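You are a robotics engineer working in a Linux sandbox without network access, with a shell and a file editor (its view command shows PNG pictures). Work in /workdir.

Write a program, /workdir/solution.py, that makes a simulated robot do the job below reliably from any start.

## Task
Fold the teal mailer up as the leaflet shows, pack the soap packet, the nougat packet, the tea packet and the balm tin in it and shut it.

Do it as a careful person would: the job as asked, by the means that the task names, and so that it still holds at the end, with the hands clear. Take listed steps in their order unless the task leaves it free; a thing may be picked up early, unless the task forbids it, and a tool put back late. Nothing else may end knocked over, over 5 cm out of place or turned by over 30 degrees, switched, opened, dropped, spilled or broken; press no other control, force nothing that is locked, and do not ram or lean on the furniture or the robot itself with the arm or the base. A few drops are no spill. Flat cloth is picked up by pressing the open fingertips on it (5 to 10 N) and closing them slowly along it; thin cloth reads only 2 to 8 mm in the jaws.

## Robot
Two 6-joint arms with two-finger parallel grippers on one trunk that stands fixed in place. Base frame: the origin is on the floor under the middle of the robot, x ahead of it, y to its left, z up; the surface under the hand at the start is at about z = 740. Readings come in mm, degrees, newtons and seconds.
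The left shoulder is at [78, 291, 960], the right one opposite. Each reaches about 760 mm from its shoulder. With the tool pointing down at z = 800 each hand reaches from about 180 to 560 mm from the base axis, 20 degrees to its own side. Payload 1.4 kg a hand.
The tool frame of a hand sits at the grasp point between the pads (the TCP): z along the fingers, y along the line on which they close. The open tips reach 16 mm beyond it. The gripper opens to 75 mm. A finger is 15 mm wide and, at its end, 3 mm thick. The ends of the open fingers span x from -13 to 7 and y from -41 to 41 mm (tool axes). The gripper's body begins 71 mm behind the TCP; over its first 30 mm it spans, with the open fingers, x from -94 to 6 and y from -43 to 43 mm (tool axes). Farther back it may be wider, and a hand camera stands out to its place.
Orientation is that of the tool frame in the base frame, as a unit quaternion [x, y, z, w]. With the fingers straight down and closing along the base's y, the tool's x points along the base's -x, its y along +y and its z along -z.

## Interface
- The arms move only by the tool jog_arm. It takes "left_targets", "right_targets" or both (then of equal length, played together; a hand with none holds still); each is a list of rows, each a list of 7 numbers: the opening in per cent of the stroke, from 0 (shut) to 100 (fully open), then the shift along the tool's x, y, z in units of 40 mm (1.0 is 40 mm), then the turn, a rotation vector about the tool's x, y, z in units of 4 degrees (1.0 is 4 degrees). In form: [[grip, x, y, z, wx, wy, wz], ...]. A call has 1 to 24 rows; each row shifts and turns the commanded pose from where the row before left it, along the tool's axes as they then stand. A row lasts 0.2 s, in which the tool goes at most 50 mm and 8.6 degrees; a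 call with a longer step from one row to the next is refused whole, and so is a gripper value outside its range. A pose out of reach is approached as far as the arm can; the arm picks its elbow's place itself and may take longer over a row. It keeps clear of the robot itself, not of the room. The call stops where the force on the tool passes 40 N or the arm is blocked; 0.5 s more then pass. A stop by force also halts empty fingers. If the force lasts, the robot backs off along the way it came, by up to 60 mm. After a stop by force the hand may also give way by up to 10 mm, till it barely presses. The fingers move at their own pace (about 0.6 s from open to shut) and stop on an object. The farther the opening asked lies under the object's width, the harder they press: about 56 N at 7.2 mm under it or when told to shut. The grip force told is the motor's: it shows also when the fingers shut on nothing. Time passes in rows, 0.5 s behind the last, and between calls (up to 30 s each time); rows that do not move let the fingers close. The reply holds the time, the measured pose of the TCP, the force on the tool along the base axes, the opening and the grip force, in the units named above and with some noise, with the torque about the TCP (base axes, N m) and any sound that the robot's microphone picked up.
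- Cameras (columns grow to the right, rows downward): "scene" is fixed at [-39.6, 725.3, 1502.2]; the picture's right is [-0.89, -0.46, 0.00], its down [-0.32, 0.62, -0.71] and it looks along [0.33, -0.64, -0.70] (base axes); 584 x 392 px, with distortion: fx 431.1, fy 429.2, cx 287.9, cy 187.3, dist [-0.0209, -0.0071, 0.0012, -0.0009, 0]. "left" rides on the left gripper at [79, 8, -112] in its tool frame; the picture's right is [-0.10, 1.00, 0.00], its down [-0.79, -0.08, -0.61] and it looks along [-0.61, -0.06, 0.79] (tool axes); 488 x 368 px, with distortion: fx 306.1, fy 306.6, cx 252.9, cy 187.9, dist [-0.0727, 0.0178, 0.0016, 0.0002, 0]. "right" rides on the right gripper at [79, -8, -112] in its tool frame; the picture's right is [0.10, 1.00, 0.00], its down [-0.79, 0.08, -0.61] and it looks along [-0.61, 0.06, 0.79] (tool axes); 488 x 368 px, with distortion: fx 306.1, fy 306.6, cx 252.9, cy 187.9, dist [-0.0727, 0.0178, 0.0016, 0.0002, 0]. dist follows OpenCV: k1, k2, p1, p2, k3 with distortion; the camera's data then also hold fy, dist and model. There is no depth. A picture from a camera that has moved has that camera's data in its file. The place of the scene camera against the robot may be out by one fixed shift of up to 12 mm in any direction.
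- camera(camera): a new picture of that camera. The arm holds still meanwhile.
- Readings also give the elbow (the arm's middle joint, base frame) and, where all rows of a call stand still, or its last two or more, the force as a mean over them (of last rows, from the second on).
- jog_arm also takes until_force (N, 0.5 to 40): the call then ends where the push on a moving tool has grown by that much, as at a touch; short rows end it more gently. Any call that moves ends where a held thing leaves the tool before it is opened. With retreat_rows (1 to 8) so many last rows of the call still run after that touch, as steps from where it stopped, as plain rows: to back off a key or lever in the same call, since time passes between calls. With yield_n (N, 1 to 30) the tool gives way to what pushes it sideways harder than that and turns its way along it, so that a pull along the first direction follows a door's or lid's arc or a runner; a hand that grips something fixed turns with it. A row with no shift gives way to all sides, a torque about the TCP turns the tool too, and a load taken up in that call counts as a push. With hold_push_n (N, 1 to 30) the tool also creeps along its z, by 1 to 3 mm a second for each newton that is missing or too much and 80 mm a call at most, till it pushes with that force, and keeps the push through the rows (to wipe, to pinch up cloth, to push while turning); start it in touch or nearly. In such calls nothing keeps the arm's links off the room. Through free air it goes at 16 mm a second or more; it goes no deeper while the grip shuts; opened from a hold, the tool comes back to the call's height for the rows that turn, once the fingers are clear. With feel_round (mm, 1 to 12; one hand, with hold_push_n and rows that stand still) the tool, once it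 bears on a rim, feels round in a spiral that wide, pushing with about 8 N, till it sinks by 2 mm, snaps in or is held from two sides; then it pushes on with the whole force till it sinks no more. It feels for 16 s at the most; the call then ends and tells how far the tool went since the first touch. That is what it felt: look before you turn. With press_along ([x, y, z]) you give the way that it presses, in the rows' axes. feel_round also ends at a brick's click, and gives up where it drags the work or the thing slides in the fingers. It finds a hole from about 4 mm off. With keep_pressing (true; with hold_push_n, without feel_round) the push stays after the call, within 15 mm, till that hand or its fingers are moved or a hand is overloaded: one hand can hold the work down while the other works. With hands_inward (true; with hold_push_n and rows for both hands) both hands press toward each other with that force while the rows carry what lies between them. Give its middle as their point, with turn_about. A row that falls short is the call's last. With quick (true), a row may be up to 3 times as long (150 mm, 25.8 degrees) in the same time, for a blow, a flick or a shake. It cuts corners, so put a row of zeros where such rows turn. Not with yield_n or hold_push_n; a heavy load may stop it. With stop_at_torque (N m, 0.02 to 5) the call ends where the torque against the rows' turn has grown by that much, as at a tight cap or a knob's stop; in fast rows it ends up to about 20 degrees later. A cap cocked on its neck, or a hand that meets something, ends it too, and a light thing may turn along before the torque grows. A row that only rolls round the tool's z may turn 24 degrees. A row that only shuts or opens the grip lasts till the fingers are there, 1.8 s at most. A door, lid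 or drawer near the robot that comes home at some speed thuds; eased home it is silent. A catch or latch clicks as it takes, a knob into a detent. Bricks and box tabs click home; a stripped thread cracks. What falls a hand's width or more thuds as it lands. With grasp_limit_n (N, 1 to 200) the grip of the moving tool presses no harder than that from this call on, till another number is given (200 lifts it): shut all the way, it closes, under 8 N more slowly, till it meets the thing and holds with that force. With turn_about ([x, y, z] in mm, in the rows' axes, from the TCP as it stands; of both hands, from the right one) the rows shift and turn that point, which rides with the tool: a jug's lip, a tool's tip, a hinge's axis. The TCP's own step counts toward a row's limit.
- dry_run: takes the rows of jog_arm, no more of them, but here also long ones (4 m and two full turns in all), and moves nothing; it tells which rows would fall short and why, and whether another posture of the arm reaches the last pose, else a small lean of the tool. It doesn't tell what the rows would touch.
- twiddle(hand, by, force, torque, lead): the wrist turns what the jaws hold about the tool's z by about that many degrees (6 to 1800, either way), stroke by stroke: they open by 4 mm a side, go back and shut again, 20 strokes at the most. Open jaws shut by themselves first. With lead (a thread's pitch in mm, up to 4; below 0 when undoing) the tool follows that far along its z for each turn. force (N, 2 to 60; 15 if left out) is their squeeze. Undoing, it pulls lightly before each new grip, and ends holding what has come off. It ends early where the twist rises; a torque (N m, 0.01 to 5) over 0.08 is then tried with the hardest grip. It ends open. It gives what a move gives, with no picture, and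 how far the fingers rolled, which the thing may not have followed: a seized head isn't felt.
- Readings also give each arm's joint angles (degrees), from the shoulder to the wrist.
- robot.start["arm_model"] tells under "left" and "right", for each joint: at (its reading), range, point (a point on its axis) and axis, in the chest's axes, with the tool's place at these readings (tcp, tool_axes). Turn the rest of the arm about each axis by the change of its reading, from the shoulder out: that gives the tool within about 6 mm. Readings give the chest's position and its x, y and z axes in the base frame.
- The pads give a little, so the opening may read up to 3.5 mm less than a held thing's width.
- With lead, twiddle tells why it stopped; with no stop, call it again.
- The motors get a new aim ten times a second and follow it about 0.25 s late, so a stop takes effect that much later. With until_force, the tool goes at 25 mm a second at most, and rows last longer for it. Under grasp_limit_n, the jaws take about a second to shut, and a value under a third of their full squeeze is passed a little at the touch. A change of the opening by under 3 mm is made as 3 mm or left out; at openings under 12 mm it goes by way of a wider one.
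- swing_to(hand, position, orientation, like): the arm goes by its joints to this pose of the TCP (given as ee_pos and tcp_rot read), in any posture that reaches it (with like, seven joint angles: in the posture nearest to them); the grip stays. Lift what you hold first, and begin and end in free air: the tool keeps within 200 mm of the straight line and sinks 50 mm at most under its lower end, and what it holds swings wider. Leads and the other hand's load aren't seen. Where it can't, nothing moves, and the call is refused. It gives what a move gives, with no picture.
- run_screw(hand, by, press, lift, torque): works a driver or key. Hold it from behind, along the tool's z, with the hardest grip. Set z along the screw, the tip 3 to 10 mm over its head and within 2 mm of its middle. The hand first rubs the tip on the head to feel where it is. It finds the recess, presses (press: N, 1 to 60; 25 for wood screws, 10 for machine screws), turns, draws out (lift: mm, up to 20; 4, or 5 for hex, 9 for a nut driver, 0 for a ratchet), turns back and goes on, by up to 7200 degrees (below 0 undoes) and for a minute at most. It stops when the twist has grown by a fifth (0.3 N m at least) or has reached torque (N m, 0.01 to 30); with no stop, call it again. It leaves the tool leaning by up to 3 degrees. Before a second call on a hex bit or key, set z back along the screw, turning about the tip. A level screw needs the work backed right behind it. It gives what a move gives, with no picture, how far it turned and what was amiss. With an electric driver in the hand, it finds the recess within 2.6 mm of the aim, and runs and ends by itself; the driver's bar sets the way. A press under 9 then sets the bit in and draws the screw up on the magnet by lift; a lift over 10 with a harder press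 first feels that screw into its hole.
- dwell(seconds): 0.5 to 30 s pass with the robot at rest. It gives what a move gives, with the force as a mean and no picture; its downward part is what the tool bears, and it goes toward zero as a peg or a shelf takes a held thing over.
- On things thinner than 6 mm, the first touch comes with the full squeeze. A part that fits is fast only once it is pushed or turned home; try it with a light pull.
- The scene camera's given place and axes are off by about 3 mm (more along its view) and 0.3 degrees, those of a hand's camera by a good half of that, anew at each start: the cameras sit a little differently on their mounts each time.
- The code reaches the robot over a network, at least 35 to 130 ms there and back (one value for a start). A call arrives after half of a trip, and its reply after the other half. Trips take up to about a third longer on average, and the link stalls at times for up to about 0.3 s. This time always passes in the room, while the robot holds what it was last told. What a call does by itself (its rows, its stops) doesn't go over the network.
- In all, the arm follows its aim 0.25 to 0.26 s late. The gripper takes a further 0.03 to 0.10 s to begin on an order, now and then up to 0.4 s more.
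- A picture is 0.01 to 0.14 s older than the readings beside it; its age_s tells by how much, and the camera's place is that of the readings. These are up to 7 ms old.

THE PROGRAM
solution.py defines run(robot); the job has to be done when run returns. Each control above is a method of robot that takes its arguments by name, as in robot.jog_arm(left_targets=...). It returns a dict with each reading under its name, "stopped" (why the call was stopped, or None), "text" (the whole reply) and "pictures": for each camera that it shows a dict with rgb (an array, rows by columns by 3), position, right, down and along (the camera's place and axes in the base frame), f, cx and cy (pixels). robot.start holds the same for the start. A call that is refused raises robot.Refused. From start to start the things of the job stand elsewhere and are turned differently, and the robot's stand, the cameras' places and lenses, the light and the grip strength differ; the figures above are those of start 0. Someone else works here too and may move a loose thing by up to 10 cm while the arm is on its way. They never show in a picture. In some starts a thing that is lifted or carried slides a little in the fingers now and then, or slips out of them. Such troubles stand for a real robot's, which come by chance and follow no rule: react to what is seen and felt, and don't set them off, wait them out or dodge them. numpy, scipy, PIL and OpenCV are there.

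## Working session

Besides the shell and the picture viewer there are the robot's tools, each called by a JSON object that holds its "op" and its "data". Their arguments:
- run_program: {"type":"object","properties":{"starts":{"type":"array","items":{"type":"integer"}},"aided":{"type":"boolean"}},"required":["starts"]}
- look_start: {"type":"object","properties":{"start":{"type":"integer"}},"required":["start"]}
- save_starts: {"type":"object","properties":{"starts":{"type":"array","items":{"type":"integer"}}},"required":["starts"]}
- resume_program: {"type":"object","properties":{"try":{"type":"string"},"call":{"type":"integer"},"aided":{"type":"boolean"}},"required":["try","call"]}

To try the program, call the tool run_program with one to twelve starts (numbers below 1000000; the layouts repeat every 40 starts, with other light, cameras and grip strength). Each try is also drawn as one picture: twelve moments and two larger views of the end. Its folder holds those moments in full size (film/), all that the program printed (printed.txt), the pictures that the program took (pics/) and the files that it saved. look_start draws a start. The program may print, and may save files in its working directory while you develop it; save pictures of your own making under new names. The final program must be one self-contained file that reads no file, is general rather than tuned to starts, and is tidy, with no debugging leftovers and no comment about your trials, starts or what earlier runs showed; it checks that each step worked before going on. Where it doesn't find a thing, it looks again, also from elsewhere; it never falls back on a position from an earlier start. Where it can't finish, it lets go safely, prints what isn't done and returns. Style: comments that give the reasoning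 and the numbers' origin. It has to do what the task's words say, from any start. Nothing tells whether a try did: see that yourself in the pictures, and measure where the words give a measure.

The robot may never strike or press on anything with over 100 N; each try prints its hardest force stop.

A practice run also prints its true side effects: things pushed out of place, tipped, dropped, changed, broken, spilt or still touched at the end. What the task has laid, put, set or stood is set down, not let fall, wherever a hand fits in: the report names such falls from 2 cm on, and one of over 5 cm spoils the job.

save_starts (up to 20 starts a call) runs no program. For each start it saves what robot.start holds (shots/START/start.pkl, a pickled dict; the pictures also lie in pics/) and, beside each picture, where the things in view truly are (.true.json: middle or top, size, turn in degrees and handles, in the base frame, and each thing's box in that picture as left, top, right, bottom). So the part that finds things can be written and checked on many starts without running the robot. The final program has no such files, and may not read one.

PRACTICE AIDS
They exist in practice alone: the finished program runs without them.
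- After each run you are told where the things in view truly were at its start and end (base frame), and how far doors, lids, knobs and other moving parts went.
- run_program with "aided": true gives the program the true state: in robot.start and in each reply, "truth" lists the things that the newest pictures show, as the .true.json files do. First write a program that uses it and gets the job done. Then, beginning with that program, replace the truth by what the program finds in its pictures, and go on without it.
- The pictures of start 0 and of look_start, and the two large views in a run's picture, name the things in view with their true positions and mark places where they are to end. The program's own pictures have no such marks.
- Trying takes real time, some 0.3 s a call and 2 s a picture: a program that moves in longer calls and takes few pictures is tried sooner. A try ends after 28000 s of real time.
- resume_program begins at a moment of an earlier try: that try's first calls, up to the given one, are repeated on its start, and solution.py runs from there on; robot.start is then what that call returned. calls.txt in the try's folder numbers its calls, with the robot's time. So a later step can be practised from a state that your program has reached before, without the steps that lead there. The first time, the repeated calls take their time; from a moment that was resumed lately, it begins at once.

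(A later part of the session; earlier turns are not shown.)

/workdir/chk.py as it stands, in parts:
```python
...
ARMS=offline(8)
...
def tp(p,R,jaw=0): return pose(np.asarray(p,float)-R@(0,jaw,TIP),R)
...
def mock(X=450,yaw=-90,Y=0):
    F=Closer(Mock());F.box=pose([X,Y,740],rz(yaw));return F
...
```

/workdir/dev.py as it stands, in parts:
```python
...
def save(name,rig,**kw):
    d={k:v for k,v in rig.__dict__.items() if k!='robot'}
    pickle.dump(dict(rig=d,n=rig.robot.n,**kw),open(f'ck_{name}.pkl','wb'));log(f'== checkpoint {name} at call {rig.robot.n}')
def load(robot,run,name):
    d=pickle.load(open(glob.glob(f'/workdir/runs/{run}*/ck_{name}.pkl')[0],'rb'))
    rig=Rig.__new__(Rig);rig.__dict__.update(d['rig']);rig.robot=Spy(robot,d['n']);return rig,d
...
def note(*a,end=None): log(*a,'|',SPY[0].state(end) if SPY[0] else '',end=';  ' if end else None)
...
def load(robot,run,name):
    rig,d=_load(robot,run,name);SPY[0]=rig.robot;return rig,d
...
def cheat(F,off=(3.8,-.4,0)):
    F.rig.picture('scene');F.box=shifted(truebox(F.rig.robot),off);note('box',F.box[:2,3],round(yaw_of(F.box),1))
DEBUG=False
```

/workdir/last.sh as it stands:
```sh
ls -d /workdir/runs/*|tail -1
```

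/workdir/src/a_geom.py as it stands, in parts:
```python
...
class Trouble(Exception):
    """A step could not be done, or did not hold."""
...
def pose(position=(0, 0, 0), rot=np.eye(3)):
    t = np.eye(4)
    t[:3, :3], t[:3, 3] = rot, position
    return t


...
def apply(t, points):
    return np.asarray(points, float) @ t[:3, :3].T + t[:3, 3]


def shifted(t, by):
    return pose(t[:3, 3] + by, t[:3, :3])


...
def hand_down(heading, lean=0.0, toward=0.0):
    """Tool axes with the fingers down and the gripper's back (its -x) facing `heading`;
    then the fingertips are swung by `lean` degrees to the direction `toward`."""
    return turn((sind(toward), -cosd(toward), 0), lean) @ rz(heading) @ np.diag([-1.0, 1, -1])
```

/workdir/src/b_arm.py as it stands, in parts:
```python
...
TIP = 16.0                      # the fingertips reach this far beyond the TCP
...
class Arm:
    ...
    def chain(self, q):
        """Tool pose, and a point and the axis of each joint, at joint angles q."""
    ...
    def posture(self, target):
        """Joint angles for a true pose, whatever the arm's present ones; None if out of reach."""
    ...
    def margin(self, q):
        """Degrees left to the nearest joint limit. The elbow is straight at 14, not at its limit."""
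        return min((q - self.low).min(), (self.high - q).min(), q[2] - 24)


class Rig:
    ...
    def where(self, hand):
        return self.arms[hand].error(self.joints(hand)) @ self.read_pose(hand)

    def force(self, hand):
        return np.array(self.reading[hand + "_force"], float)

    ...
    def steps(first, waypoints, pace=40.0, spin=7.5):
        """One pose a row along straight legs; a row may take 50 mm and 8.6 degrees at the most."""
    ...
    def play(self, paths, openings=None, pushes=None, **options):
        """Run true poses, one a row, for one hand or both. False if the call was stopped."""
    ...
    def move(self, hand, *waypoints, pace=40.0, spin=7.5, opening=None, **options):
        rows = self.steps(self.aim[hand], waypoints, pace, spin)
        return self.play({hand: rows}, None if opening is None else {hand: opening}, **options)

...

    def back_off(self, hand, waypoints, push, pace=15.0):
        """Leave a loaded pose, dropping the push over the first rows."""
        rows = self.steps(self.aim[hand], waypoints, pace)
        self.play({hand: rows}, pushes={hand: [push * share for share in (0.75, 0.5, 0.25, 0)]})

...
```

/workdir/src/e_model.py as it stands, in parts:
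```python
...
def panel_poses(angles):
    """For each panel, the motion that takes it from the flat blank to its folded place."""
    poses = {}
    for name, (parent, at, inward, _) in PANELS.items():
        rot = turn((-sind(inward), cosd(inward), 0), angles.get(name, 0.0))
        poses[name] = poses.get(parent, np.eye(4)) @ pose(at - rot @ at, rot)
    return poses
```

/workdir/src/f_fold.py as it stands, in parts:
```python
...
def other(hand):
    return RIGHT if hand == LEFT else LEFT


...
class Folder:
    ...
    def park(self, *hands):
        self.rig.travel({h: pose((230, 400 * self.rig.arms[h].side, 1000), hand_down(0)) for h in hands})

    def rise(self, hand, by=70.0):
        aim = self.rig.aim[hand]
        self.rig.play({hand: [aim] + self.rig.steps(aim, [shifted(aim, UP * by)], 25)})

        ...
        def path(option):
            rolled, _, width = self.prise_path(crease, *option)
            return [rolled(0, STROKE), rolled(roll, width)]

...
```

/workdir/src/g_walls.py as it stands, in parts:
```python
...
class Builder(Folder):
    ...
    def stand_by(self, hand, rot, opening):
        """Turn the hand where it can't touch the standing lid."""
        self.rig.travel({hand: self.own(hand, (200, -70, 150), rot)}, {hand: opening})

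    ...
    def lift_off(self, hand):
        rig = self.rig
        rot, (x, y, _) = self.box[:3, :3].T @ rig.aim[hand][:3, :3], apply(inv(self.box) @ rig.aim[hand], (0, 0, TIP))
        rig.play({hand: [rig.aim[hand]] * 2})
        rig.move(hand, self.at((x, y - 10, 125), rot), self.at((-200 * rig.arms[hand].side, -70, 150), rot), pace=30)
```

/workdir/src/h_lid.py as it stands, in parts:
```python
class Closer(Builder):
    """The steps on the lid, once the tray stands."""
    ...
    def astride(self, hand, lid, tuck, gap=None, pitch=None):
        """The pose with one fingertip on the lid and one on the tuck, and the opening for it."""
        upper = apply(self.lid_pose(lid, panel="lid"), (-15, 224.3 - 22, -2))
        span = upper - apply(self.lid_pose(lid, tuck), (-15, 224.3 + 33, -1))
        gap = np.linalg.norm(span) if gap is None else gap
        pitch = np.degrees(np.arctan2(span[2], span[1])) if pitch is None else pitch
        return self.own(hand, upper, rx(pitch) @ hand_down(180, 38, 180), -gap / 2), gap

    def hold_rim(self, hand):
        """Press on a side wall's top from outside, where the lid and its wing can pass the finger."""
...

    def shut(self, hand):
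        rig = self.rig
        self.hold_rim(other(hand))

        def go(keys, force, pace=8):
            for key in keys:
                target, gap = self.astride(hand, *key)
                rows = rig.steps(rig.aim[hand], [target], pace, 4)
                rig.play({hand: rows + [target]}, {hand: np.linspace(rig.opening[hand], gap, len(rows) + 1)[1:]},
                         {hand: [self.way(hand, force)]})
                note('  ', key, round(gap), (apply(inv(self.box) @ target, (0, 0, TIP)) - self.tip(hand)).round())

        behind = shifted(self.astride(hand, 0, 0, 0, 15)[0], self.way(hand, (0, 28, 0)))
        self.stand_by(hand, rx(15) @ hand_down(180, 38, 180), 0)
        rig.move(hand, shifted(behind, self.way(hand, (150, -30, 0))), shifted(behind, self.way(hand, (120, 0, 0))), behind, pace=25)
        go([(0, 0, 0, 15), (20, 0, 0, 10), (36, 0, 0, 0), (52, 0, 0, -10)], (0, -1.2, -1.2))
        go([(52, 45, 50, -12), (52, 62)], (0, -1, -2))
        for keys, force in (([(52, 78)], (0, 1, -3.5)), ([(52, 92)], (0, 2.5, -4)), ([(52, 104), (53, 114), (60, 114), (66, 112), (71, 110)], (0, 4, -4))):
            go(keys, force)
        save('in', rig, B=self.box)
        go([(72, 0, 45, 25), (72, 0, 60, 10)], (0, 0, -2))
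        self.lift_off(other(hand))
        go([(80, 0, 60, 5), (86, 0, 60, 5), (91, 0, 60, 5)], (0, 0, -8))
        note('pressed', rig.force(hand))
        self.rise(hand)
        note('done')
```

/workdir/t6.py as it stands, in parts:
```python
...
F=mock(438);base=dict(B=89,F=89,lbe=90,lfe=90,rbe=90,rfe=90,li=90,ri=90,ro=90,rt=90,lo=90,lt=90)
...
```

```bash
cd /workdir && cat src/g_walls.py; cat chk.py; cat t6.py; cat runs/073_start8/log.txt
```

```text
def rolled_hand(roll, pitch=0.0, toward=180.0):
    """Jaws along the box's x and the gripper's back to the lid; the fingertips are pitched toward
    the lid, which keeps the body off it, and then swung by `roll` toward the middle of the box."""
    return rz(toward - 180) @ ry(roll) @ hand_down(90, pitch, 90)


class Builder(Folder):
    """The steps done with the front wall toward the robot. Each hand works on its own side;
    figures are given for the right one and mirrored for the left."""

    def carry(self, hand, goal, lid=85.0):
        """Take the blank by the top of its standing lid and set it down at `goal`."""
        rig, start = self.rig, self.box
        grasp = inv(start) @ self.own(hand, Crease(35, 56.4, -90, 219).arc(160, lid), hand_down(180, 45, 180))
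        clear = grasp @ pose((0, 0, -45))
        way = [shifted(blend(start, goal, s), UP * up) @ grasp for s, up in ((0, 35), (0.33, 35), (0.67, 35), (1, 35))]
        above = shifted(start @ clear, UP * 50)
        rig.travel({hand: above}, {hand: STROKE})
        rig.move(hand, start @ grasp, pace=15)
        rig.grip(hand, 0)
        note('gripped', rig.gap(hand))
        rig.move(hand, *way, pace=12, spin=4)
        rig.settle(hand, way[-1])
        note('carried')
        rig.move(hand, shifted(rig.aim[hand], UP * -35), pace=8)
        rig.grip(hand, STROKE)
        rig.move(hand, goal @ grasp @ pose((0, 0, -130)), pace=20)
        self.box = goal
        note('put')

    def stand_by(self, hand, rot, opening):
        """Turn the hand where it can't touch the standing lid."""
        self.rig.travel({hand: self.own(hand, (200, -70, 150), rot)}, {hand: opening})

    def pin(self, hand, point=(0, 1), gap=44.0, pitch=42.0, tilt=0.0, heading=178.0):
        """Press the floor down from the side. Two spread fingertips also keep it from turning."""
        rot, (x, y) = rx(tilt) @ hand_down(heading, pitch, heading), point
        self.stand_by(hand, rot, gap)
        self.rig.move(hand, self.own(hand, (x + 60, -12, 100), rot), self.own(hand, (x + 10, y / 2, 50), rot))
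        self.press(hand, self.own(hand, (x, y, CARD + 5), rot), 28)
        note('pin', self.tip(hand), self.rig.force(hand))

    def pin_upright(self, hand):
        """Press the floor down from above, clear of a raised side wall."""
        rot = rolled_hand(10, 30)
        self.stand_by(hand, rot, 0)
        self.rig.move(hand, self.own(hand, (10, -30, 125), rot), self.own(hand, (10, -5, 45), rot))
        self.press(hand, self.own(hand, (10, 0, CARD + 4), rot), 18)
        note('pin', self.tip(hand), self.rig.force(hand))

    def unpin(self, hand):
        rig = self.rig
        rig.play({hand: [rig.aim[hand]] * 2})
        rig.move(hand, *(shifted(rig.aim[hand], self.way(hand, by)) for by in ((10, -5, 50), (40, -15, 95), (170, -50, 120))),
                 pace=30)

    def front_wall(self, hand, bend=140.0):
        rig, x, gap = self.rig, 18, 30
        front = Crease(x, -56.4, 90, 58.2)

        def mark(point, lean):
            return self.own(hand, point, rx(lean) @ hand_down(180, 42, 180), gap / 2)

        scoop = [mark((x, -126, 50), 30), mark((x, -124, 18), 33), mark((x, -122, 10), 35), mark((x, -103, 10), 35)]
        sweep = [(mark(front.arc(47, a), 40), self.way(hand, front.normal(a))) for a in np.linspace(24, bend, 15)]
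        self.pin(other(hand), (22, 20), 0, 47, 10, 180)
        rig.travel({hand: scoop[0]}, {hand: gap})
        rig.move(hand, scoop[1], pace=20)
        rig.move(hand, *scoop[2:], pace=5)
        note('under', self.tip(hand, -rig.arms[hand].side * gap / 2))
        push = rig.drive(hand, sweep, 1.5, 10, -rig.arms[hand].side * gap / 2)
        note("held"); rig.robot.dwell(seconds=8)
        rig.back_off(hand, [p for p, _ in sweep[-3:-9:-2]] + [mark((x + 20, -95, 90), 30)], push)
        self.unpin(other(hand))
        note('off')

    def ear(self, hand, end, bend=140.0):
        """Swing the ear of the back (end = 1) or front wall (-1) into the box."""
        rig = self.rig

        def mark(radius, angle, behind):
            x = radius * cosd(angle) + behind * sind(angle)
            y = behind * cosd(angle) - radius * sind(angle)
            toward = np.interp(angle, (0, 90, 140), (175, 152, 142) if end > 0 else (160, 155, 155))
            return self.own(hand, (95 + x, end * (57 + y), 32), rolled_hand(52, 0, toward))

        start = [mark(75, 0, 28 if end > 0 else 45), mark(39, 0, 30)]
        sweep = [(mark(39, a, np.interp(a, (100, 140), (9, 5))), self.way(hand, (-sind(a), -end * cosd(a), 0)))
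                 for a in np.linspace(0, bend, 11)]
        rig.travel({hand: shifted(start[0], UP * 50)}, {hand: 0})
        rig.move(hand, *start, pace=20)
        push = rig.drive(hand, sweep, 0.5, 5)
        note("held"); rig.robot.dwell(seconds=4)
        rig.back_off(hand, [p for p, _ in sweep[-3:-7:-2]] + [shifted(sweep[-5][0], self.way(hand, (60, 0, 50)))], push)
        note('off')

    def prise_side(self, hand, roll=45):
        side = 1 if hand == RIGHT else -1
        return self.prise(hand, Crease(163 * side, 3, 90 + 90 * side, 54), roll, pitches=(25,))

    def square(self, hand, heading=3.0):
        """Lay the fingers' slanted backs on two ears and draw them together: the long walls stand up."""
        rig, rot = self.rig, hand_down(heading, 41, heading + 180)
        self.stand_by(hand, rot, 72)
        rig.move(hand, self.own(hand, (80, -5, 125), rot))
        self.press(hand, self.own(hand, (80, -3, 64), rot), 12)
        note('rails', self.tip(hand))
        gaps = np.linspace(72, 42, 8)
        rig.play({hand: [self.own(hand, (80, -3, z), rot) for z in np.linspace(64, 58, 8)]}, {hand: gaps},
                 {hand: [(0, 0, -14)]})
        note('square', self.tip(hand), rig.force(hand))

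    def free_outer(self, hand):
        """Bend both ears far in: once the long walls stand, ears that gape hold the outer wall down."""
        rig, rot = self.rig, hand_down(178, 36, 178)
        self.stand_by(hand, rot, 34)
        rig.move(hand, self.own(hand, (140, 0, 115), rot), self.own(hand, (138, 0, 44), rot), pace=20)
        inside = self.own(hand, (48, 0, 33), rot)
        rig.move(hand, self.own(hand, (105, 0, 36), rot), inside, pace=6)
        rig.settle(hand, inside, most=10)
        note('ears in', self.tip(hand))
        rig.play({hand: [rig.aim[hand]] * 16}, {hand: [42, 50, 58, 66]})
        note('spread', self.tip(hand))
        rig.move(hand, self.own(hand, (55, 0, 80), rot), self.own(hand, (100, -20, 140), rot), pace=10)
        note('off')

    def side_pose(self, hand, x, z, gap, roll):
        """The hand astride a side wall, with its outer fingertip at x, z."""
        return self.own(hand, (x, -10, z), rolled_hand(roll, 32), -gap / 2)

    def side_path(self, hand, keys, pace, push=(0, 0, 0)):
        keys = np.array(keys, float)
        rows = [keys[0]]
        for a, b in zip(keys, keys[1:]):
            count = int(np.ceil(np.abs(b - a).max() / pace))
            rows += [a + (b - a) * (i + 1) / count for i in range(count)]
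        self.rig.play({hand: [self.side_pose(hand, *row) for row in rows]}, {hand: [row[2] for row in rows]},
                      {hand: [self.way(hand, push)]})
        note('   ', keys[-1], self.tip(hand, self.rig.arms[hand].side * self.rig.gap(hand) / 2).round(), self.rig.gap(hand))

    def outer_wall(self, hand):
        """Get under the prised inner wall and on to the outer wall, and stand that up."""
        self.rig.travel({hand: self.side_pose(hand, 236, 60, 0, 54)}, {hand: 0})
        self.side_path(hand, [(236, 60, 0, 54), (234, 14, 0, 54)], 15)
        self.side_path(hand, [(234, 14, 0, 54), (230, 5, 0, 54), (206, 5, 0, 54)], 5)
        # Along this arc the flap doesn't slide on the finger, and the lowest crease has the most leverage.
        arc = [(101 + 104 * cosd(a), 104 * sind(a), 0, 54) for a in np.linspace(3, 100, 10)]
        self.side_path(hand, arc, 8)
        self.side_path(hand, arc[:-5:-1] + [(190, 70, 0, 54)], 15)

    def inner_wall(self, hand):
        """Roll the inner wall over the ears and pinch it against the outer wall."""
        rig, gap, jaw = self.rig, 27, -self.rig.arms[hand].side * 27 / 2

        def mark(angle):
            roll = np.interp(angle, (115, 150, 190), (54, 40, 15))
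            x, z = 98.3 + 20 * cosd(angle) + 1.5 * sind(angle), 59.5 + 20 * sind(angle) - 1.5 * cosd(angle)
            return (self.own(hand, (x, -10, z), rolled_hand(roll, 32), gap / 2),
                    self.way(hand, (-sind(angle), 0, cosd(angle))))

        rig.travel({hand: self.side_pose(hand, 235, 60, gap, 54)}, {hand: gap})
        self.side_path(hand, [(235, 60, gap, 54), (200, 45, gap, 54)], 15)
        self.side_path(hand, [(200, 45, gap, 54), (175, 42, gap, 54), (150, 42, gap, 54), (130, 50, gap, 54), (112, 55, gap, 54)], 6)
        rig.drive(hand, [mark(a) for a in np.arange(110, 195, 12)], 2, 9, jaw)
        note('top')
        self.side_path(hand, [(103, 49, gap, 15), (101, 40, gap, 0)], 3, (0, 0, -3))
        self.side_path(hand, [(101, 40, gap, 0), (101, 28, gap, 0)], 3, (0, 0, -3))
        self.side_path(hand, [(101, 28, gap, 0), (101, 17, gap, 0)], 3, (0, 0, -2))
        clicks = rig.clicks
        # The tabs jam on the floor unless the inner finger lifts them, which a small roll does.
        for roll in (0, 4, 8):
            rig.play({hand: [self.side_pose(hand, 100, 16, 10, roll)] * (3 if roll else 6)}, {hand: 0})
            note('pinched', roll, rig.gap(hand), self.tip(hand))
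            if rig.gap(hand) < 12.5:
                break
        for _ in range(3):
            self.side_path(hand, [(101.5, 16, 13, 0), (101.5, 30, 13, 0)], 5)
            rig.play({hand: [self.side_pose(hand, 100, 30, 10, -1)] * 4}, {hand: 0})
            note('again', rig.gap(hand))
            # A light pinch sliding down the wall draws the tabs into their slots.
            rig.play({hand: [rig.aim[hand]] * 3}, grasp_limit_n=4)
            note('light', rig.gap(hand))
            rig.play({hand: [self.side_pose(hand, 100, z, 10, roll) for z, roll in zip(np.linspace(29, 11, 12), (0, -2, -2, 0) * 3)]},
                     pushes={hand: [(0, 0, -f) for f in (2, 4, 6)]})
            note('slid', self.tip(hand), rig.gap(hand))
            rig.play({hand: [self.side_pose(hand, 100, 14, 10, 0)] * 2}, grasp_limit_n=200)
            if rig.clicks > clicks:
                break
        rig.play({hand: [rig.aim[hand]] * 4}, {hand: [13, 16, 22, 30]})
        self.rise(hand, 60)
        note('off')
        return rig.clicks - clicks

    def seat(self, hand):
        """Press a side wall's top with the fingers' backs: its tabs click home, and the box is held."""
        rig, rot = self.rig, hand_down(3, 41, 183)
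        self.stand_by(hand, rot, 45)
        rig.move(hand, self.own(hand, (130, 0, 90), rot), self.own(hand, (75, 0, 85), rot), pace=20)
        self.press(hand, self.own(hand, (75, 0, 66), rot), 16)
        note('seat', self.tip(hand))

    def lift_off(self, hand):
        rig = self.rig
        rot, (x, y, _) = self.box[:3, :3].T @ rig.aim[hand][:3, :3], apply(inv(self.box) @ rig.aim[hand], (0, 0, TIP))
        rig.play({hand: [rig.aim[hand]] * 2})
        rig.move(hand, self.at((x, y - 10, 125), rot), self.at((-200 * rig.arms[hand].side, -70, 150), rot), pace=30)
from dev import *
LONG={'F':'front','B':'back','lid':'lid','T':'tuck','lfe':'left front ear','rfe':'right front ear','lbe':'left back ear','rbe':'right back ear','lo':'left outer','lt':'left top','li':'left inner','ro':'right outer','rt':'right top','ri':'right inner','lw':'left wing','rw':'right wing'}
SH={v:k for k,v in LONG.items()};SH['floor']='floor'
def A(**k): return {LONG[n]:v for n,v in k.items()}
def boxpts(x0,x1,y0,y1,z0,z1,d=6):
    g=[np.linspace(a,b,max(2,int(abs(b-a)/d)+1)) for a,b in((x0,x1),(y0,y1),(z0,z1))]
    P=np.stack(np.meshgrid(*g,indexing='ij'),-1);m=np.zeros(P.shape[:3],bool);m[[0,-1]]=1;m[:,[0,-1]]=1;m[:,:,[0,-1]]=1
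    return P[m]
def cyl(a,b,r,d=7):
    a=np.array(a,float);b=np.array(b,float);u=unit(b-a);v=unit(np.cross(u,[.3,.5,.8]));w=np.cross(u,v)
    t=np.linspace(0,1,int(np.linalg.norm(b-a)/d)+2);an=np.linspace(0,6.283,int(6.283*r/d)+3)
    return (a+t[:,None,None]*(b-a)+r*(np.cos(an)[:,None]*v+np.sin(an)[:,None]*w)).reshape(-1,3)
_c={}
def cloud(gap):
    gap=round(gap)
    if gap in _c: return _c[gap]
    out={}
    for s,n in((1,'+'),(-1,'-')):
        t=[];f=[]
        for h in np.arange(0,87,3.):
            x0=-8-min(h,78)*(86/78);th=3+min(h,78)*25/78
            p=boxpts(x0,7,gap/2,gap/2+th,16-h,16-h,3);p=p[(np.isclose(p[:,0],x0))|(np.isclose(p[:,0],7))|np.isclose(p[:,1],gap/2)|np.isclose(p[:,1],gap/2+th)]
            (t if h<12 else f).append(np.unique(p,axis=0)*[1,s,1])
        out['tip'+n]=np.vstack(t);out['fin'+n]=np.vstack(f)
    out['rail']=boxpts(-94,6,-45,45,-101,-71);out['motor']=cyl((-44,0,-101),(-44,0,-190),34)
    out['cam']=np.vstack([cyl((-10,0,-130),(75,0,-122),7),boxpts(72,100,-22,22,-135,-105)])
    _c[gap]=out;return out
def polydist(P,poly):
    a=poly;b=np.roll(poly,-1,0);e=b-a;d=P[:,None,:2]-a
    t=np.clip((d*e).sum(-1)/(e*e).sum(-1),0,1);dist=np.linalg.norm(d-t[...,None]*e,axis=-1).min(1)
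    cr=((a[:,1]>P[:,None,1])!=(b[:,1]>P[:,None,1]))&(d[...,0]<d[...,1]*e[:,0]/(e[:,1]+1e-12));dist[cr.sum(1)%2==1]=0
    return np.hypot(dist,np.maximum(np.abs(P[:,2]-1.5)-1.5,0))
ARMS=offline(8)
def handpts(hand,T,gap,B,q=None):
    """T in box frame"""
    out={k:apply(T,v) for k,v in cloud(gap).items()}
    if q is not None:
        _,P,_=ARMS[hand].chain(q);P=apply(inv(B),P)
        out['wrist']=np.vstack([cyl(P[3],P[4],36,10),cyl(P[4],P[5],34,10)]);out['fore']=cyl(P[2],P[3],36,14)
    return out
def near(pts,angles,lim=12,skip=()):
    ps=panel_poses(angles);res={}
    for n,(par,at,inw,poly) in PANELS.items():
        if SH[n] in skip: continue
        Ti=inv(ps[n]);lo=poly.min(0)-lim;hi=poly.max(0)+lim
        for k,p in pts.items():
            l=apply(Ti,p);l=l[(np.abs(l[:,2]-1.5)<lim+1.5)&(l[:,:2]>lo).all(1)&(l[:,:2]<hi).all(1)]
            if len(l):
                d=polydist(l,poly).min()
                if d<lim: res[SH[n]+':'+k]=int(d)
    for k,p in pts.items():
        if not k.startswith(('tip','fin')) and p[:,2].min()<lim: res['table:'+k]=int(p[:,2].min())
    return res
from scipy.spatial import cKDTree
def hh(a,b):
    return int(cKDTree(np.vstack(list(a.values()))).query(np.vstack(list(b.values())),distance_upper_bound=60)[0].clip(0,60).min())
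class FakeRig(Rig):
    def __init__(s): s.arms=ARMS
FR=FakeRig()
def tp(p,R,jaw=0): return pose(np.asarray(p,float)-R@(0,jaw,TIP),R)
def check(hand,T,gap,angles,B,otherq=None,lim=12,skip=('floor',),q0=None):
    q=ARMS[hand].posture(B@T) if q0 is None else q0
    ok=q is not None and FR.trace(hand,[B@T],q)
    if ok: q=ok[1][0]
    r=near(handpts(hand,T,gap,B,q),angles,lim,skip)
    s=('m%d'%ARMS[hand].margin(q) if ok else 'UNREACH' if q is None else 'PLATE/LIM')
    if otherq is not None and q is not None:
        qs=(q,otherq) if hand==LEFT else (otherq,q);s+=' arm%s'%(clearance(ARMS,qs,(gap,0) if hand==LEFT else (0,gap)),)
    return q,s+' '+' '.join(f'{k}={v}' for k,v in r.items())
def draw(scenes,out='v/a.png',sc=1.0):
    rows=[]
    for hands,angles in scenes:
        ims=[]
        for ax in([[1,0,0],[0,-1,0]],[[1,0,0],[0,0,-1]],[[0,1,0],[0,0,-1]]):
            W,H=int(520*sc),int(320*sc);im=np.full((H,W,3),255,np.uint8);ax=np.array(ax,float);o=np.array([W/2,H/2 if ax[1,1] else H-15])
            f=lambda p:(p@ax.T*sc+o).astype(np.int32)
            for pts,c in zip(hands,[(200,60,60),(60,60,200)]):
                for p in pts.values():
                    u=f(p);u=u[(u>=0).all(1)&(u<[W,H]).all(1)];im[u[:,1],u[:,0]]=c
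            ps=panel_poses(angles)
            for n,(_,_,_,poly) in PANELS.items(): cv2.polylines(im,[f(apply(ps[n],np.c_[poly,0*poly[:,0]+1.5]))],True,(0,120,0),1)
            cv2.rectangle(im,(0,0),(W-1,H-1),(180,180,180));ims.append(im)
        rows.append(np.hstack(ims))
    cv2.imwrite(out,np.vstack(rows))
class Dummy:
    def __getattr__(s,n): return lambda **k:None
class Mock(Rig):
    """follows true poses exactly and records them"""
    def __init__(s):
        s.arms=ARMS;s.robot=Dummy();s.opening={h:75 for h in HANDS};s.rec=[]
        s.aim={h:pose((230,400*ARMS[h].side,1000),hand_down(0)) for h in HANDS};s.q={h:ARMS[h].posture(s.aim[h]) for h in HANDS};s.qc=dict(s.q)
    def joints(s,h): return s.q[h]
    def where(s,h): return s.aim[h]
    def force(s,h): return np.zeros(3)
    def gap(s,h): return 9
    reading={"left_grasp_force":9,"right_grasp_force":9}
    def play(s,paths,openings=None,pushes=None,**o):
        n=max(len(p) for p in paths.values());pl={}
        for h,p in paths.items():
            p=list(p)+[p[-1]]*(n-len(p));t=s.trace(h,p,pushes=(pushes or {}).get(h))
            if t is None:
                k=next(i for i in range(1,n+1) if s.trace(h,p[:i],pushes=(pushes or {}).get(h)) is None)
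                raise Trouble(f'{h} cant reach row {k}/{n} {apply(p[k-1],(0,0,16))} {ARMS[h].posture(p[k-1])}')
            g=list(np.atleast_1d((openings or {}).get(h,s.opening[h])));pl[h]=p,s.trace(h,p)[1],g+[g[-1]]*(n-len(g)),t[1]
        for i in range(n):
            for h,(p,q,g,qc) in pl.items(): s.aim[h],s.q[h],s.opening[h],s.qc[h]=p[i],q[i],g[i],qc[i]
            s.rec.append((list(pl),dict(s.aim),dict(s.q),dict(s.opening),dict(s.qc)))
        return True
def report(F,label,angles,push=(),skip=(),lim=10,by=LEFT):
    """push: hinges that give way (in order); angles is updated"""
    rig=F.rig;worst={};mm=99;ac=(999,);B=F.box;last=None;ang=dict(angles);snap=[]
    kids=lambda n:[n]+[k for c,v in PANELS.items() if v[0]==n for k in kids(c)]
    for i,(hs,aim,q,op,qc) in enumerate(rig.rec):
        pts={h:handpts(h,inv(B)@aim[h],op[h],B,q[h]) for h in HANDS if h in hs or push}
        for n in push:
            for _ in range(60):
                if not near({k:v for k,v in pts[by].items() if k[:3] in('tip','fin')},ang,.8,[v for k,v in SH.items() if k not in kids(LONG[n])]): break
                ang[LONG[n]]=ang.get(LONG[n],0)+1
        sk=['floor',*skip]
        if len(pts)==2:
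            d=hh(*pts.values())
            if d<worst.get('hands',(25,))[0]: worst['hands']=(d,i)
        for h in pts:
            for k,v in near(pts[h],ang,lim,sk).items():
                if h==by and k.split(':')[1][:3] in('tip','fin') and any(LONG.get(k.split(':')[0]) in kids(LONG[n]) for n in push): continue
                k=h[0].upper()+'.'+k.rstrip('+-')
                if v<worst.get(k,(99,))[0]: worst[k]=(v,i)
        mm=min(mm,*[ARMS[h].margin(qc[h]) for h in hs]);ac=min(ac,clearance(ARMS,(qc[LEFT],qc[RIGHT]),(op[LEFT],op[RIGHT]))+(i,))
        snap.append(([pts[h] for h in pts],dict(ang)))
    print(f'{label}: n={len(rig.rec)} m={mm:.0f} arm={ac}',*[f'{n}->{ang.get(LONG[n])}' for n in push],*[f'{k}={v[0]}@{v[1]}' for k,v in worst.items()])
    rig.rec=[];return snap
def mock(X=450,yaw=-90,Y=0):
    F=Closer(Mock());F.box=pose([X,Y,740],rz(yaw));return F
import dev;dev.note=lambda *a,**k:None
dev.save=lambda *a,**k:None
from chk import *
F=mock(438);base=dict(B=89,F=89,lbe=90,lfe=90,rbe=90,rfe=90,li=90,ri=90,ro=90,rt=90,lo=90,lt=90)
F.hold_front(RIGHT);F.stand_by(LEFT,hand_down(180,48,180),0);F.tuck(LEFT);F.let_go(RIGHT);F.rig.rec=[]
F.shut(LEFT);s=report(F,'shut',A(T=46,rw=90,lw=90,lid=52,**base),skip=['T'])
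rim [97.8 -7.3 53. ] [ 0.5  0.7 25.9] | #372 F=89 B=89 T=48 lt=84 ro=90 rt=94 ri=86 lw=102 rw=102 x=437 y=-3 yaw=-92
   (0, 0, 0, 15) 0 [ 2.  3. 10.] | #375 B=91 lid=7
   (20, 0, 0, 10) 0 [ 2. -6.  5.] | #376 lid=16
   (36, 0, 0, 0) 0 [  1. -15.  -4.] | #377 lid=21
   (52, 0, 0, -10) 0 [  0. -11.  -6.] | #378 lid=40
   (52, 45, 50, -12) 50 [1. 0. 7.] | #379 lid=53
   (52, 62) 51 [2. 6. 4.] | #380 lid=55 T=51
   (52, 78) 47 [ 5.  8. 11.] | #381 lid=59 T=65
   (52, 92) 43 [ 7.  8. 14.] | #382 lid=67 T=67
   (52, 104) 40 [ 8. 10. 16.] | #383 lid=74 T=64 li=95
   (53, 114) 36 [ 8. 15. 21.] | #384 lid=79
   (60, 114) 36 [ 8. 13. 18.] | #385 lid=84 T=62
   (66, 112) 37 [ 8. 10. 10.] | #386 F=91 lid=86
   (71, 110) 38 [9. 1. 1.] | #387 T=58 x=447 y=-6 yaw=-97
== checkpoint in at call 387
   (72, 0, 45, 25) 45 [5. 4. 9.] | #388 lid=78 T=51
   (72, 0, 60, 10) 60 [ 2. -1.  2.] | #389 lid=72 T=48
   (80, 0, 60, 5) 60 [11.  6. 13.] | #392 lid=87 T=43 x=442 y=0
   (86, 0, 60, 5) 60 [10.  5.  6.] | #393 T=37
   (91, 0, 60, 5) 60 [ 6. -0. -1.] | #394 x=447 y=-5
pressed [-1.1  0.6  9.1] | #394 
done | #395 lid=53 T=38 x=444 y=-8
box [447.9  -8.7] -97.7 | #397 
box [447.9  -8.7] -97.7 | #398 
wall 65
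```

```bash
cd /workdir && python - <<'E'
import re
s=open('src/b_arm.py').read()
s=s.replace('''    def back_off(self''','''    def track(self, hand, marks, most=45.0):
        """Go through close (pose, opening) marks under a load whose direction isn't known:
        the lag that is left at each mark is added to the lead of the next aim."""
        lead = np.zeros(3)
        for mark, opening in marks:
            for _ in range(4):
                rows = self.steps(self.aim[hand], [shifted(mark, lead)], 8, 4)
                if not self.play({hand: rows}, {hand: np.linspace(self.opening[hand], opening, len(rows) + 1)[1:]}):
                    raise Trouble("a flap is stuck")
                lag = apply(mark, (0, 0, TIP)) - apply(self.where(hand), (0, 0, TIP))
                if DEBUG: note('t', *lag.round().astype(int), end=' ')
                lead = lead + 0.9 * lag
                lead *= min(1, most / np.linalg.norm(lead))
                if np.linalg.norm(lag) < 4.5:
                    break
            if DEBUG: note('lead', lead.round())

    def back_off(self''')
open('src/b_arm.py','w').write(s)
s=open('src/h_lid.py').read()
i=s.index('    def shut(self')
s=s[:i]+'''    def shut(self, hand):
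        rig = self.rig
        self.hold_rim(other(hand))

        def go(*keys):
            rig.track(hand, [self.astride(hand, *key) for key in keys])

        behind = shifted(self.astride(hand, 0, 0, 0, 15)[0], self.way(hand, (0, 28, 0)))
        self.stand_by(hand, rx(15) @ hand_down(180, 38, 180), 0)
        rig.move(hand, shifted(behind, self.way(hand, (150, -30, 0))), shifted(behind, self.way(hand, (120, 0, 0))), behind, pace=25)
        go((0, 0, 0, 15), (15, 0, 0, 10), (30, 0, 0, 0), (40, 0, 0, -10), (48, 0, 0, -10), (48, 45, 50, -12),
           (48, 60), (48, 72), (48, 84), (48, 95), (49, 105), (50, 115), (55, 115), (60, 115), (66, 112), (71, 110))
        save('in', rig, B=self.box)
        go((72, 0, 45, 25), (72, 0, 60, 10))
        self.lift_off(other(hand))
        go((80, 0, 60, 5), (86, 0, 60, 5), (91, 0, 60, 5))
        note('pressed', rig.force(hand))
        self.rise(hand)
        note('done')
'''
open('src/h_lid.py','w').write(s)
E
cat > solution.py <<'E'
import sys; sys.path.insert(0,'/workdir')
from dev import *
import dev
@guarded
def run(robot):
    dev.DEBUG=True
    rig,d=load(robot,'072','tuck');spy=rig.robot;F=Closer(rig);F.box=d['B']
    F.shut(LEFT);F.park(*HANDS);cheat(F);robot.dwell(seconds=10);cheat(F)
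E
python t6.py
```

```text
shut: n=123 m=26 arm=(53, 'g+', 'f+', 108) R.lid:fin=6@106 R.rt:tip=0@24 R.rw:tip=0@20 R.rw:fin=5@20 R.lid:tip=1@108 R.ri:tip=1@24 R.ro:tip=3@24 R.ro:fin=8@24 R.rt:fin=8@24 L.lid:tip=0@68 L.lid:fin=0@86 L.F:tip=2@95 L.F:fin=6@92 L.lid:rail=0@118/workdir/src/b_arm.py:289: RuntimeWarning: divide by zero encountered in scalar divide
  lead *= min(1, most / np.linalg.norm(lead))
```

{"op": "resume_program", "data": {"try": "072_start8", "call": 368, "aided": true}}

```text
start 8: the program ran to its end; ended at 766 s after 55 calls; force stops 0; side effects: none; picture: runs/074_start8/film.png
truly, at the start (base frame, mm): teal mailer middle [376.0, -87.0, 741.0], turned -10.0 degrees; soap packet middle [225.0, 265.0, 751.0], turned -72.0 degrees; teal mailer inside top [376.0, -83.0, 743.0], turned -10.0 degrees; nougat packet middle [215.0, 170.0, 750.0], turned 69.0 degrees; tea packet middle [242.0, -246.0, 751.0], turned 179.0 degrees; balm tin middle [375.0, -298.0, 751.0], turned 119.0 degrees; teal mailer left lid wing middle [299.0, 100.0, 741.0], turned to 0.0 degrees (shut 90.0, open 0.0); teal mailer lid middle [405.0, 80.0, 741.0], turned to -0.0 degrees (shut 90.0, open 0.0); teal mailer left back ear middle [273.0, 17.0, 741.0], turned to 0.0 degrees (shut 90.0, open 0.0); teal mailer tuck flap middle [419.0, 159.0, 741.0], turned to -0.0 degrees (shut 90.0, open 0.0); teal mailer back wall middle [391.0, -2.0, 741.0], turned to -0.0 degrees (shut 90.0, open 0.0); teal mailer left outer wall middle [250.0, -64.0, 741.0], turned to -0.0 degrees (shut 90.0, open 0.0); teal mailer left front ear middle [243.0, -148.0, 741.0], turned to -0.0 degrees (shut 90.0, open 0.0); teal mailer left wall top middle [218.0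, -59.0, 741.0], turned to 0.0 degrees (shut 90.0, open 0.0); teal mailer front wall middle [361.0, -171.0, 741.0], turned to 0.0 degrees (shut 90.0, open 0.0); teal mailer left inner wall middle [187.0, -53.0, 741.0], turned to 0.0 degrees (shut 90.0, open 0.0)
truly, at the end (base frame, mm): teal mailer middle [447.0, -2.0, 741.0], turned -108.0 degrees; soap packet middle [225.0, 265.0, 751.0], turned -72.0 degrees; nougat packet middle [215.0, 170.0, 750.0], turned 69.0 degrees; tea packet middle [242.0, -246.0, 751.0], turned 179.0 degrees; balm tin middle [381.0, -283.0, 751.0], turned 118.0 degrees; teal mailer right wall top middle [417.0, -92.0, 799.0], turned to 93.6 degrees (shut 90.0, open 0.0); teal mailer right lid wing middle [420.0, -80.0, 818.0], turned to 102.2 degrees (shut 90.0, open 0.0); teal mailer right front ear middle [387.0, -82.0, 769.0], turned to 89.5 degrees (shut 90.0, open 0.0); teal mailer right outer wall middle [416.0, -95.0, 771.0], turned to 89.5 degrees (shut 90.0, open 0.0); teal mailer right inner wall middle [418.0, -88.0, 771.0], turned to 85.7 degrees (shut 90.0, open 0.0); teal mailer tuck flap middle [394.0, 16.0, 864.0], turned to 46.3 degrees (shut 90.0, open 0.0); teal mailer left lid wing middle [471.0, 77.0, 818.0], turned to 102.1 degrees (shut 90.0, open 0.0); teal mailer left wall top middle [476.0, 89.0, 800.0], turned to 84.1 degrees (shut 90.0, open 0.0)
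truly, parts that move: teal mailer left lid wing turns from 90 (shut) to 0 (open) degrees: 0 at the start, 0 to 102.3 on the way, 102.1 at the end; teal mailer lid turns from 90 (shut) to 0 (open) degrees: -0 at the start, -1.3 to 85.6 on the way, 57.1 at the end; teal mailer left back ear turns from 90 (shut) to 0 (open) degrees: 0 at the start, 0 to 89.5 on the way, 89.5 at the end; teal mailer tuck flap turns from 90 (shut) to 0 (open) degrees: -0 at the start, -0 to 68.7 on the way, 46.3 at the end; teal mailer back wall turns from 90 (shut) to 0 (open) degrees: -0 at the start, -0 to 91.3 on the way, 91.2 at the end; teal mailer left outer wall turns from 90 (shut) to 0 (open) degrees: -0 at the start, -0 to 89.5 on the way, 89.5 at the end; teal mailer left front ear turns from 90 (shut) to 0 (open) degrees: -0 at the start, -0 to -0 on the way, -0 at the end; teal mailer left wall top turns from 90 (shut) to 0 (open) degrees: 0 at the start, 0 to 84.1 on the way, 84.1 at the end
```

```bash
cd /workdir && cat $(sh last.sh)/log.txt
```

```text
rim [97.  -6.8 53.3] [-0.7  0.7 25.2] | #373 F=89 B=89 T=48 rfe=90 ro=90 rt=94 ri=86 lw=102 rw=102 x=437 y=-3 yaw=-92
t -5 1 1 | lid=3;  t -2 0 0 | ;  lead [-6.  1.  0.] | #377 
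t -7 -1 -4 | B=91 lid=9;  t -2 -1 -3 | lid=11;  lead [-14.  -0.  -6.] | #379 
t -8 0 -5 | lid=19;  t -5 1 -1 | lid=22;  t 0 2 1 | lid=26;  lead [-26.   2. -10.] | #382 
t 3 2 2 | lid=38;  lead [-24.   4.  -9.] | #383 
t 2 1 0 | lid=45;  lead [-22.   4.  -9.] | #384 
t 10 -1 6 | lid=51 lt=84;  t 6 -1 -3 | lid=45;  t 4 -1 -1 | T=50;  lead [-4.  2. -6.] | #387 
t 4 1 2 | lid=48 T=56;  lead [-1.  2. -5.] | #388 
t 5 1 1 | T=64;  t 3 -1 -1 | ;  lead [ 7.  2. -5.] | #390 
t -1 3 -1 | lid=53 T=69;  lead [ 6.  5. -6.] | #391 
t 3 4 -1 | lid=58 T=67;  t 3 4 -1 | ;  t 2 4 -2 | T=65;  t 0 3 -2 | T=62;  lead [ 13.  17. -11.] | #395 
t 7 1 7 | lid=69 T=56;  t 5 1 4 | ;  t 2 1 0 | lid=66;  lead [25. 20. -2.] | #398 
t 7 0 7 | lid=74 x=439;  t 5 0 5 | ;  t 2 0 0 | lid=72;  lead [38. 20.  9.] | #401 
t -20 -5 -8 | T=51 x=462 y=-8 yaw=-105;  t -16 -6 -5 | ;  t -12 -5 -4 | T=49;  t -2 -2 1 | ;  lead [-6.  3. -6.] | #405 
t -2 -2 -2 | lid=74;  lead [-8.  1. -7.] | #406 
t 1 0 -3 | lid=77;  lead [ -7.   2. -10.] | #407 
t 1 1 0 | lid=82;  lead [ -6.   3. -11.] | #408 
== checkpoint in at call 408
t -2 1 -1 | lid=72;  lead [-2.  1. -1.] | #409 
t -7 2 -7 | lid=67 T=48;  t -3 2 -2 | lid=71;  lead [-11.   5.  -9.] | #411 
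t -9 4 -8 | lid=73;  t -2 2 1 | lid=79 x=460;  lead [-11.   6.  -7.] | #415 
t -3 0 -4 | lid=81;  t -1 1 -1 | lid=83 y=-6;  lead [-14.   7. -12.] | #417 
t -2 1 -4 | lid=86;  lead [-15.   8. -16.] | #418 
pressed [1.4 0.3 2. ] | #418 
done | #419 lid=57 x=447 y=-2 yaw=-108
box [450.7  -2.2] -108.3 | #421 
box [450.7  -2.2] -108.3 | #422 
wall 86
```

```bash
cd /workdir && cat > t8.py <<'E'
from chk import *
B=pose([438,0,740],rz(-90));base=dict(B=89,F=89,lbe=90,lfe=90,rbe=90,rfe=90,li=90,ri=90,ro=90,rt=90,lo=90,lt=90)
F=mock(438)
def place(lid,T): return panel_poses({'back':89.,'lid':lid,'tuck':T})['tuck']
print(ARMS[RIGHT].low,ARMS[RIGHT].high)
for flip in (0,1):
  for a in (-30,-15,0,10,20,30,45):
    rot=hand_down(0 if flip else 180,90-a,180)
    up=place(0,0);g=inv(up)@tp(apply(up,(60,224.3+32,1.5)),rot)
    out=[]
    for T in range(0,161,10):
        P=B@place(0,T)@g;q=ARMS[RIGHT].posture(P)
        out.append('  .' if q is None else '%3d'%ARMS[RIGHT].margin(q))
    print(flip,'%3d'%a,*out)
E
python t8.py
```

```text
[-148.  -88.    2.  -88.    2. -118.] [173. 118. 175.  88. 178. 118.]
0 -30   .   .   .   .   .   .   .   .   .   .   .   .   .   .   4  13  12
0 -15   .   .   .   .   .   .   .   .   .   .   .   .   5   1   0   .   0
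0   0   5   5   6   6   6   6   6   6   6   3   1   0   .   .   .   .   .
0  10  11  12  13  15  16  17  18  19   8   .   .   .   .   .   .   .   .
0  20  20  22  24  26  28  29  31  21   7   .   .   .   .   .   .   .   .
0  30  30  32  35  38  40  42  35  23   6   .   .   .   .   .   .   .   .
0  45  27  45  52  50  48  43  34  28   7   .   .   .   .   .   .   .   .
1 -30   .   .   .   .   .   .   .   .   .   .   .   .   .   .   .   6  24
1 -15   .   .   .   .   .   .   .   .   .   .   .   .   .   7   9  10  12
1   0   .   .   .   .   .   .   .   5   5   5   5   5   5   5   5   5   5
1  10   .   .   .   3   7  11  14  14  15  12   5   .   .   .   .   .   .
1  20   8   9  10  12  14  16  19  22  17   7   .   .   .   .   .   .   .
1  30  12  12  13  14  16  18  20  22  14   1   .   .   .   .   .   .   .
1  45  13  13  13  14  15  17  19  22  10   .   .   .   .   .   .   .   .
```

```bash
cd /workdir && cat >> t8.py <<'E'
for flip,a in ((0,45),(1,20),(1,0)):
    rot=hand_down(0 if flip else 180,90-a,180)
    up=place(0,0);g=inv(up)@tp(apply(up,(60,224.3+32,1.5)),rot)
    for T in range(20,161,20):
        P=B@place(0,T)@g;q=ARMS[RIGHT].posture(P)
        print(flip,a,T,q,P[:3,3],P[:3,2].round(2)*100,None if q is None else ARMS[RIGHT].chain(q)[1][2:4].ravel())
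E
python t8.py | tail -24
```

```text
0 45 20 [ 20.9  19.3  96.4  26.5  54.9 -65.8] [483.  -71.3 950.3] [ 24.  71. -66.] [ 160.3 -261.7 1208.8  390.9 -173.6 1156.6]
0 45 40 [ 24.4   9.1 121.5  -5.1  62.8 -69.2] [469.9 -71.3 942.9] [ 45.  71. -54.] [ 116.1 -274.7 1220.5  321.3 -181.8 1107. ]
0 45 60 [ 27.7   9.9 140.2 -40.   70.  -75.7] [460.1 -71.3 931.5] [ 61.  71. -35.] [ 117.8 -269.8 1219.8  272.  -188.9 1037.3]
0 45 80 [ 29.8  26.8 149.6 -80.8  74.5 -84.9] [454.8 -71.3 917.4] [ 70.  71. -12.] [ 180.5 -231.  1195.4  246.1 -193.5  954.8]
0 45 100 None [454.6 -71.3 902.4] [70. 71. 12.] None
0 45 120 None [459.5 -71.3 888.2] [61. 71. 35.] None
0 45 140 None [469.1 -71.3 876.6] [45. 71. 54.] None
0 45 160 None [482.  -71.3 868.9] [24. 71. 66.] None
1 20 20 [  7.3  36.2 103.4   2.3  23.3 107.5] [485.  -75.  944.8] [ 12.  94. -32.] [ 234.3 -277.7 1172.9  437.3 -251.8 1025.3]
1 20 40 [  7.6  34.6 113.6 -22.7  25.4 103.6] [473.7 -75.  938.4] [ 22.  94. -26.] [ 228.2 -277.7 1177.1  406.9 -253.9 1000.6]
1 20 60 [  7.8  36.8 120.4 -47.   27.   98.6] [465.2 -75.  928.6] [ 30.  94. -17.] [ 236.4 -275.9 1171.1  385.5 -255.4  968.7]
1 20 80 [  8.   42.4 123.1 -70.   27.9  93. ] [460.5 -75.  916.4] [34. 94. -6.] [ 256.2 -272.7 1154.6  374.6 -256.2  932.5]
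1 20 100 None [460.3 -75.  903.4] [34. 94.  6.] None
1 20 120 None [464.6 -75.  891.1] [30. 94. 17.] None
1 20 140 None [472.8 -75.  881. ] [22. 94. 26.] None
1 20 160 None [484.  -75.  874.4] [12. 94. 32.] None
1 0 20 None [486.9 -76.  939.6] [  0. 100.  -0.] None
1 0 40 None [477.2 -76.  934.2] [  0. 100.   0.] None
1 0 60 None [469.9 -76.  925.9] [  0. 100.   0.] None
1 0 80 [  7.3  53.5 104.  -69.4   7.4 100. ] [465.9 -76.  915.5] [ -0. 100.   0.] [ 290.2 -270.4 1116.8  438.2 -251.4  913.4]
1 0 100 [  7.3  52.7 104.3 -68.9   7.4  80. ] [465.7 -76.  904.4] [ -0. 100.   0.] [ 288.2 -270.7 1119.6  438.  -251.4  917.6]
1 0 120 [  7.4  51.9 104.9 -68.6   7.4  60. ] [469.3 -76.  893.9] [ -0. 100.   0.] [ 285.7 -270.9 1122.8  436.4 -251.5  921.4]
1 0 140 [  7.4  51.  105.8 -68.7   7.4  40. ] [476.3 -76.  885.2] [ -0. 100.   0.] [ 283.1 -271.1 1126.   433.5 -251.5  924.4]
1 0 160 [  7.5  50.2 107.  -69.1   7.5  20. ] [485.9 -76.  879.5] [ -0. 100.   0.] [ 280.8 -271.1 1128.8  429.9 -251.6  926.2]
```

```bash
cd /workdir && tail -8 runs/072_start8/log.txt; cat runs/072_start8/solution.py; python - <<'E'
import json,glob
for s in (0,3,8,10,11,17):
    d=json.load(open(glob.glob(f'shots/{s}/pics/*scene.true.json')[0]))
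    L=d if isinstance(d,list) else d.get('things',d)
    print(s,[t['name'] for t in L if 'mailer' not in t['name']])
E
```

```text
tuck (71, 108) 0.0 [  4.  -49.8  70.5] | #389 lid=18 T=62
== checkpoint in at call 389
released | #390 
pressed [ -0.5 -39.4  66.4] [-0.7  0.7  2. ] | #399 lid=22 T=77 x=465
done | #400 T=62 x=467 y=-2
box [470.9  -2.3] -91.9 | #402 
box [470.9  -2.3] -91.9 | #403 
wall 322
import sys; sys.path.insert(0,'/workdir')
from dev import *
@guarded
def run(robot):
    rig,d=load(robot,'066','side2');spy=rig.robot;F=Closer(rig);F.box=d['B']
    F.hold_front(LEFT);F.wing(RIGHT);F.let_go(LEFT);cheat(F);save('rw',rig,B=F.box)
    assert spy.seen['rw']>80
    F.hold_front(RIGHT);F.wing(LEFT);cheat(F);save('lw',rig,B=F.box)
    F.tuck(LEFT);F.let_go(RIGHT);cheat(F);save('tuck',rig,B=F.box)
    F.shut(LEFT);F.park(*HANDS);cheat(F);robot.dwell(seconds=10);cheat(F)
0 ['soap packet', 'nougat packet', 'tea packet']
3 ['soap packet', 'nougat packet', 'tea packet', 'balm tin']
8 ['soap packet', 'nougat packet', 'tea packet', 'balm tin']
10 ['soap packet', 'nougat packet', 'tea packet', 'balm tin']
11 ['soap packet', 'nougat packet', 'tea packet', 'balm tin']
17 ['soap packet', 'nougat packet', 'tea packet', 'balm tin']
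```

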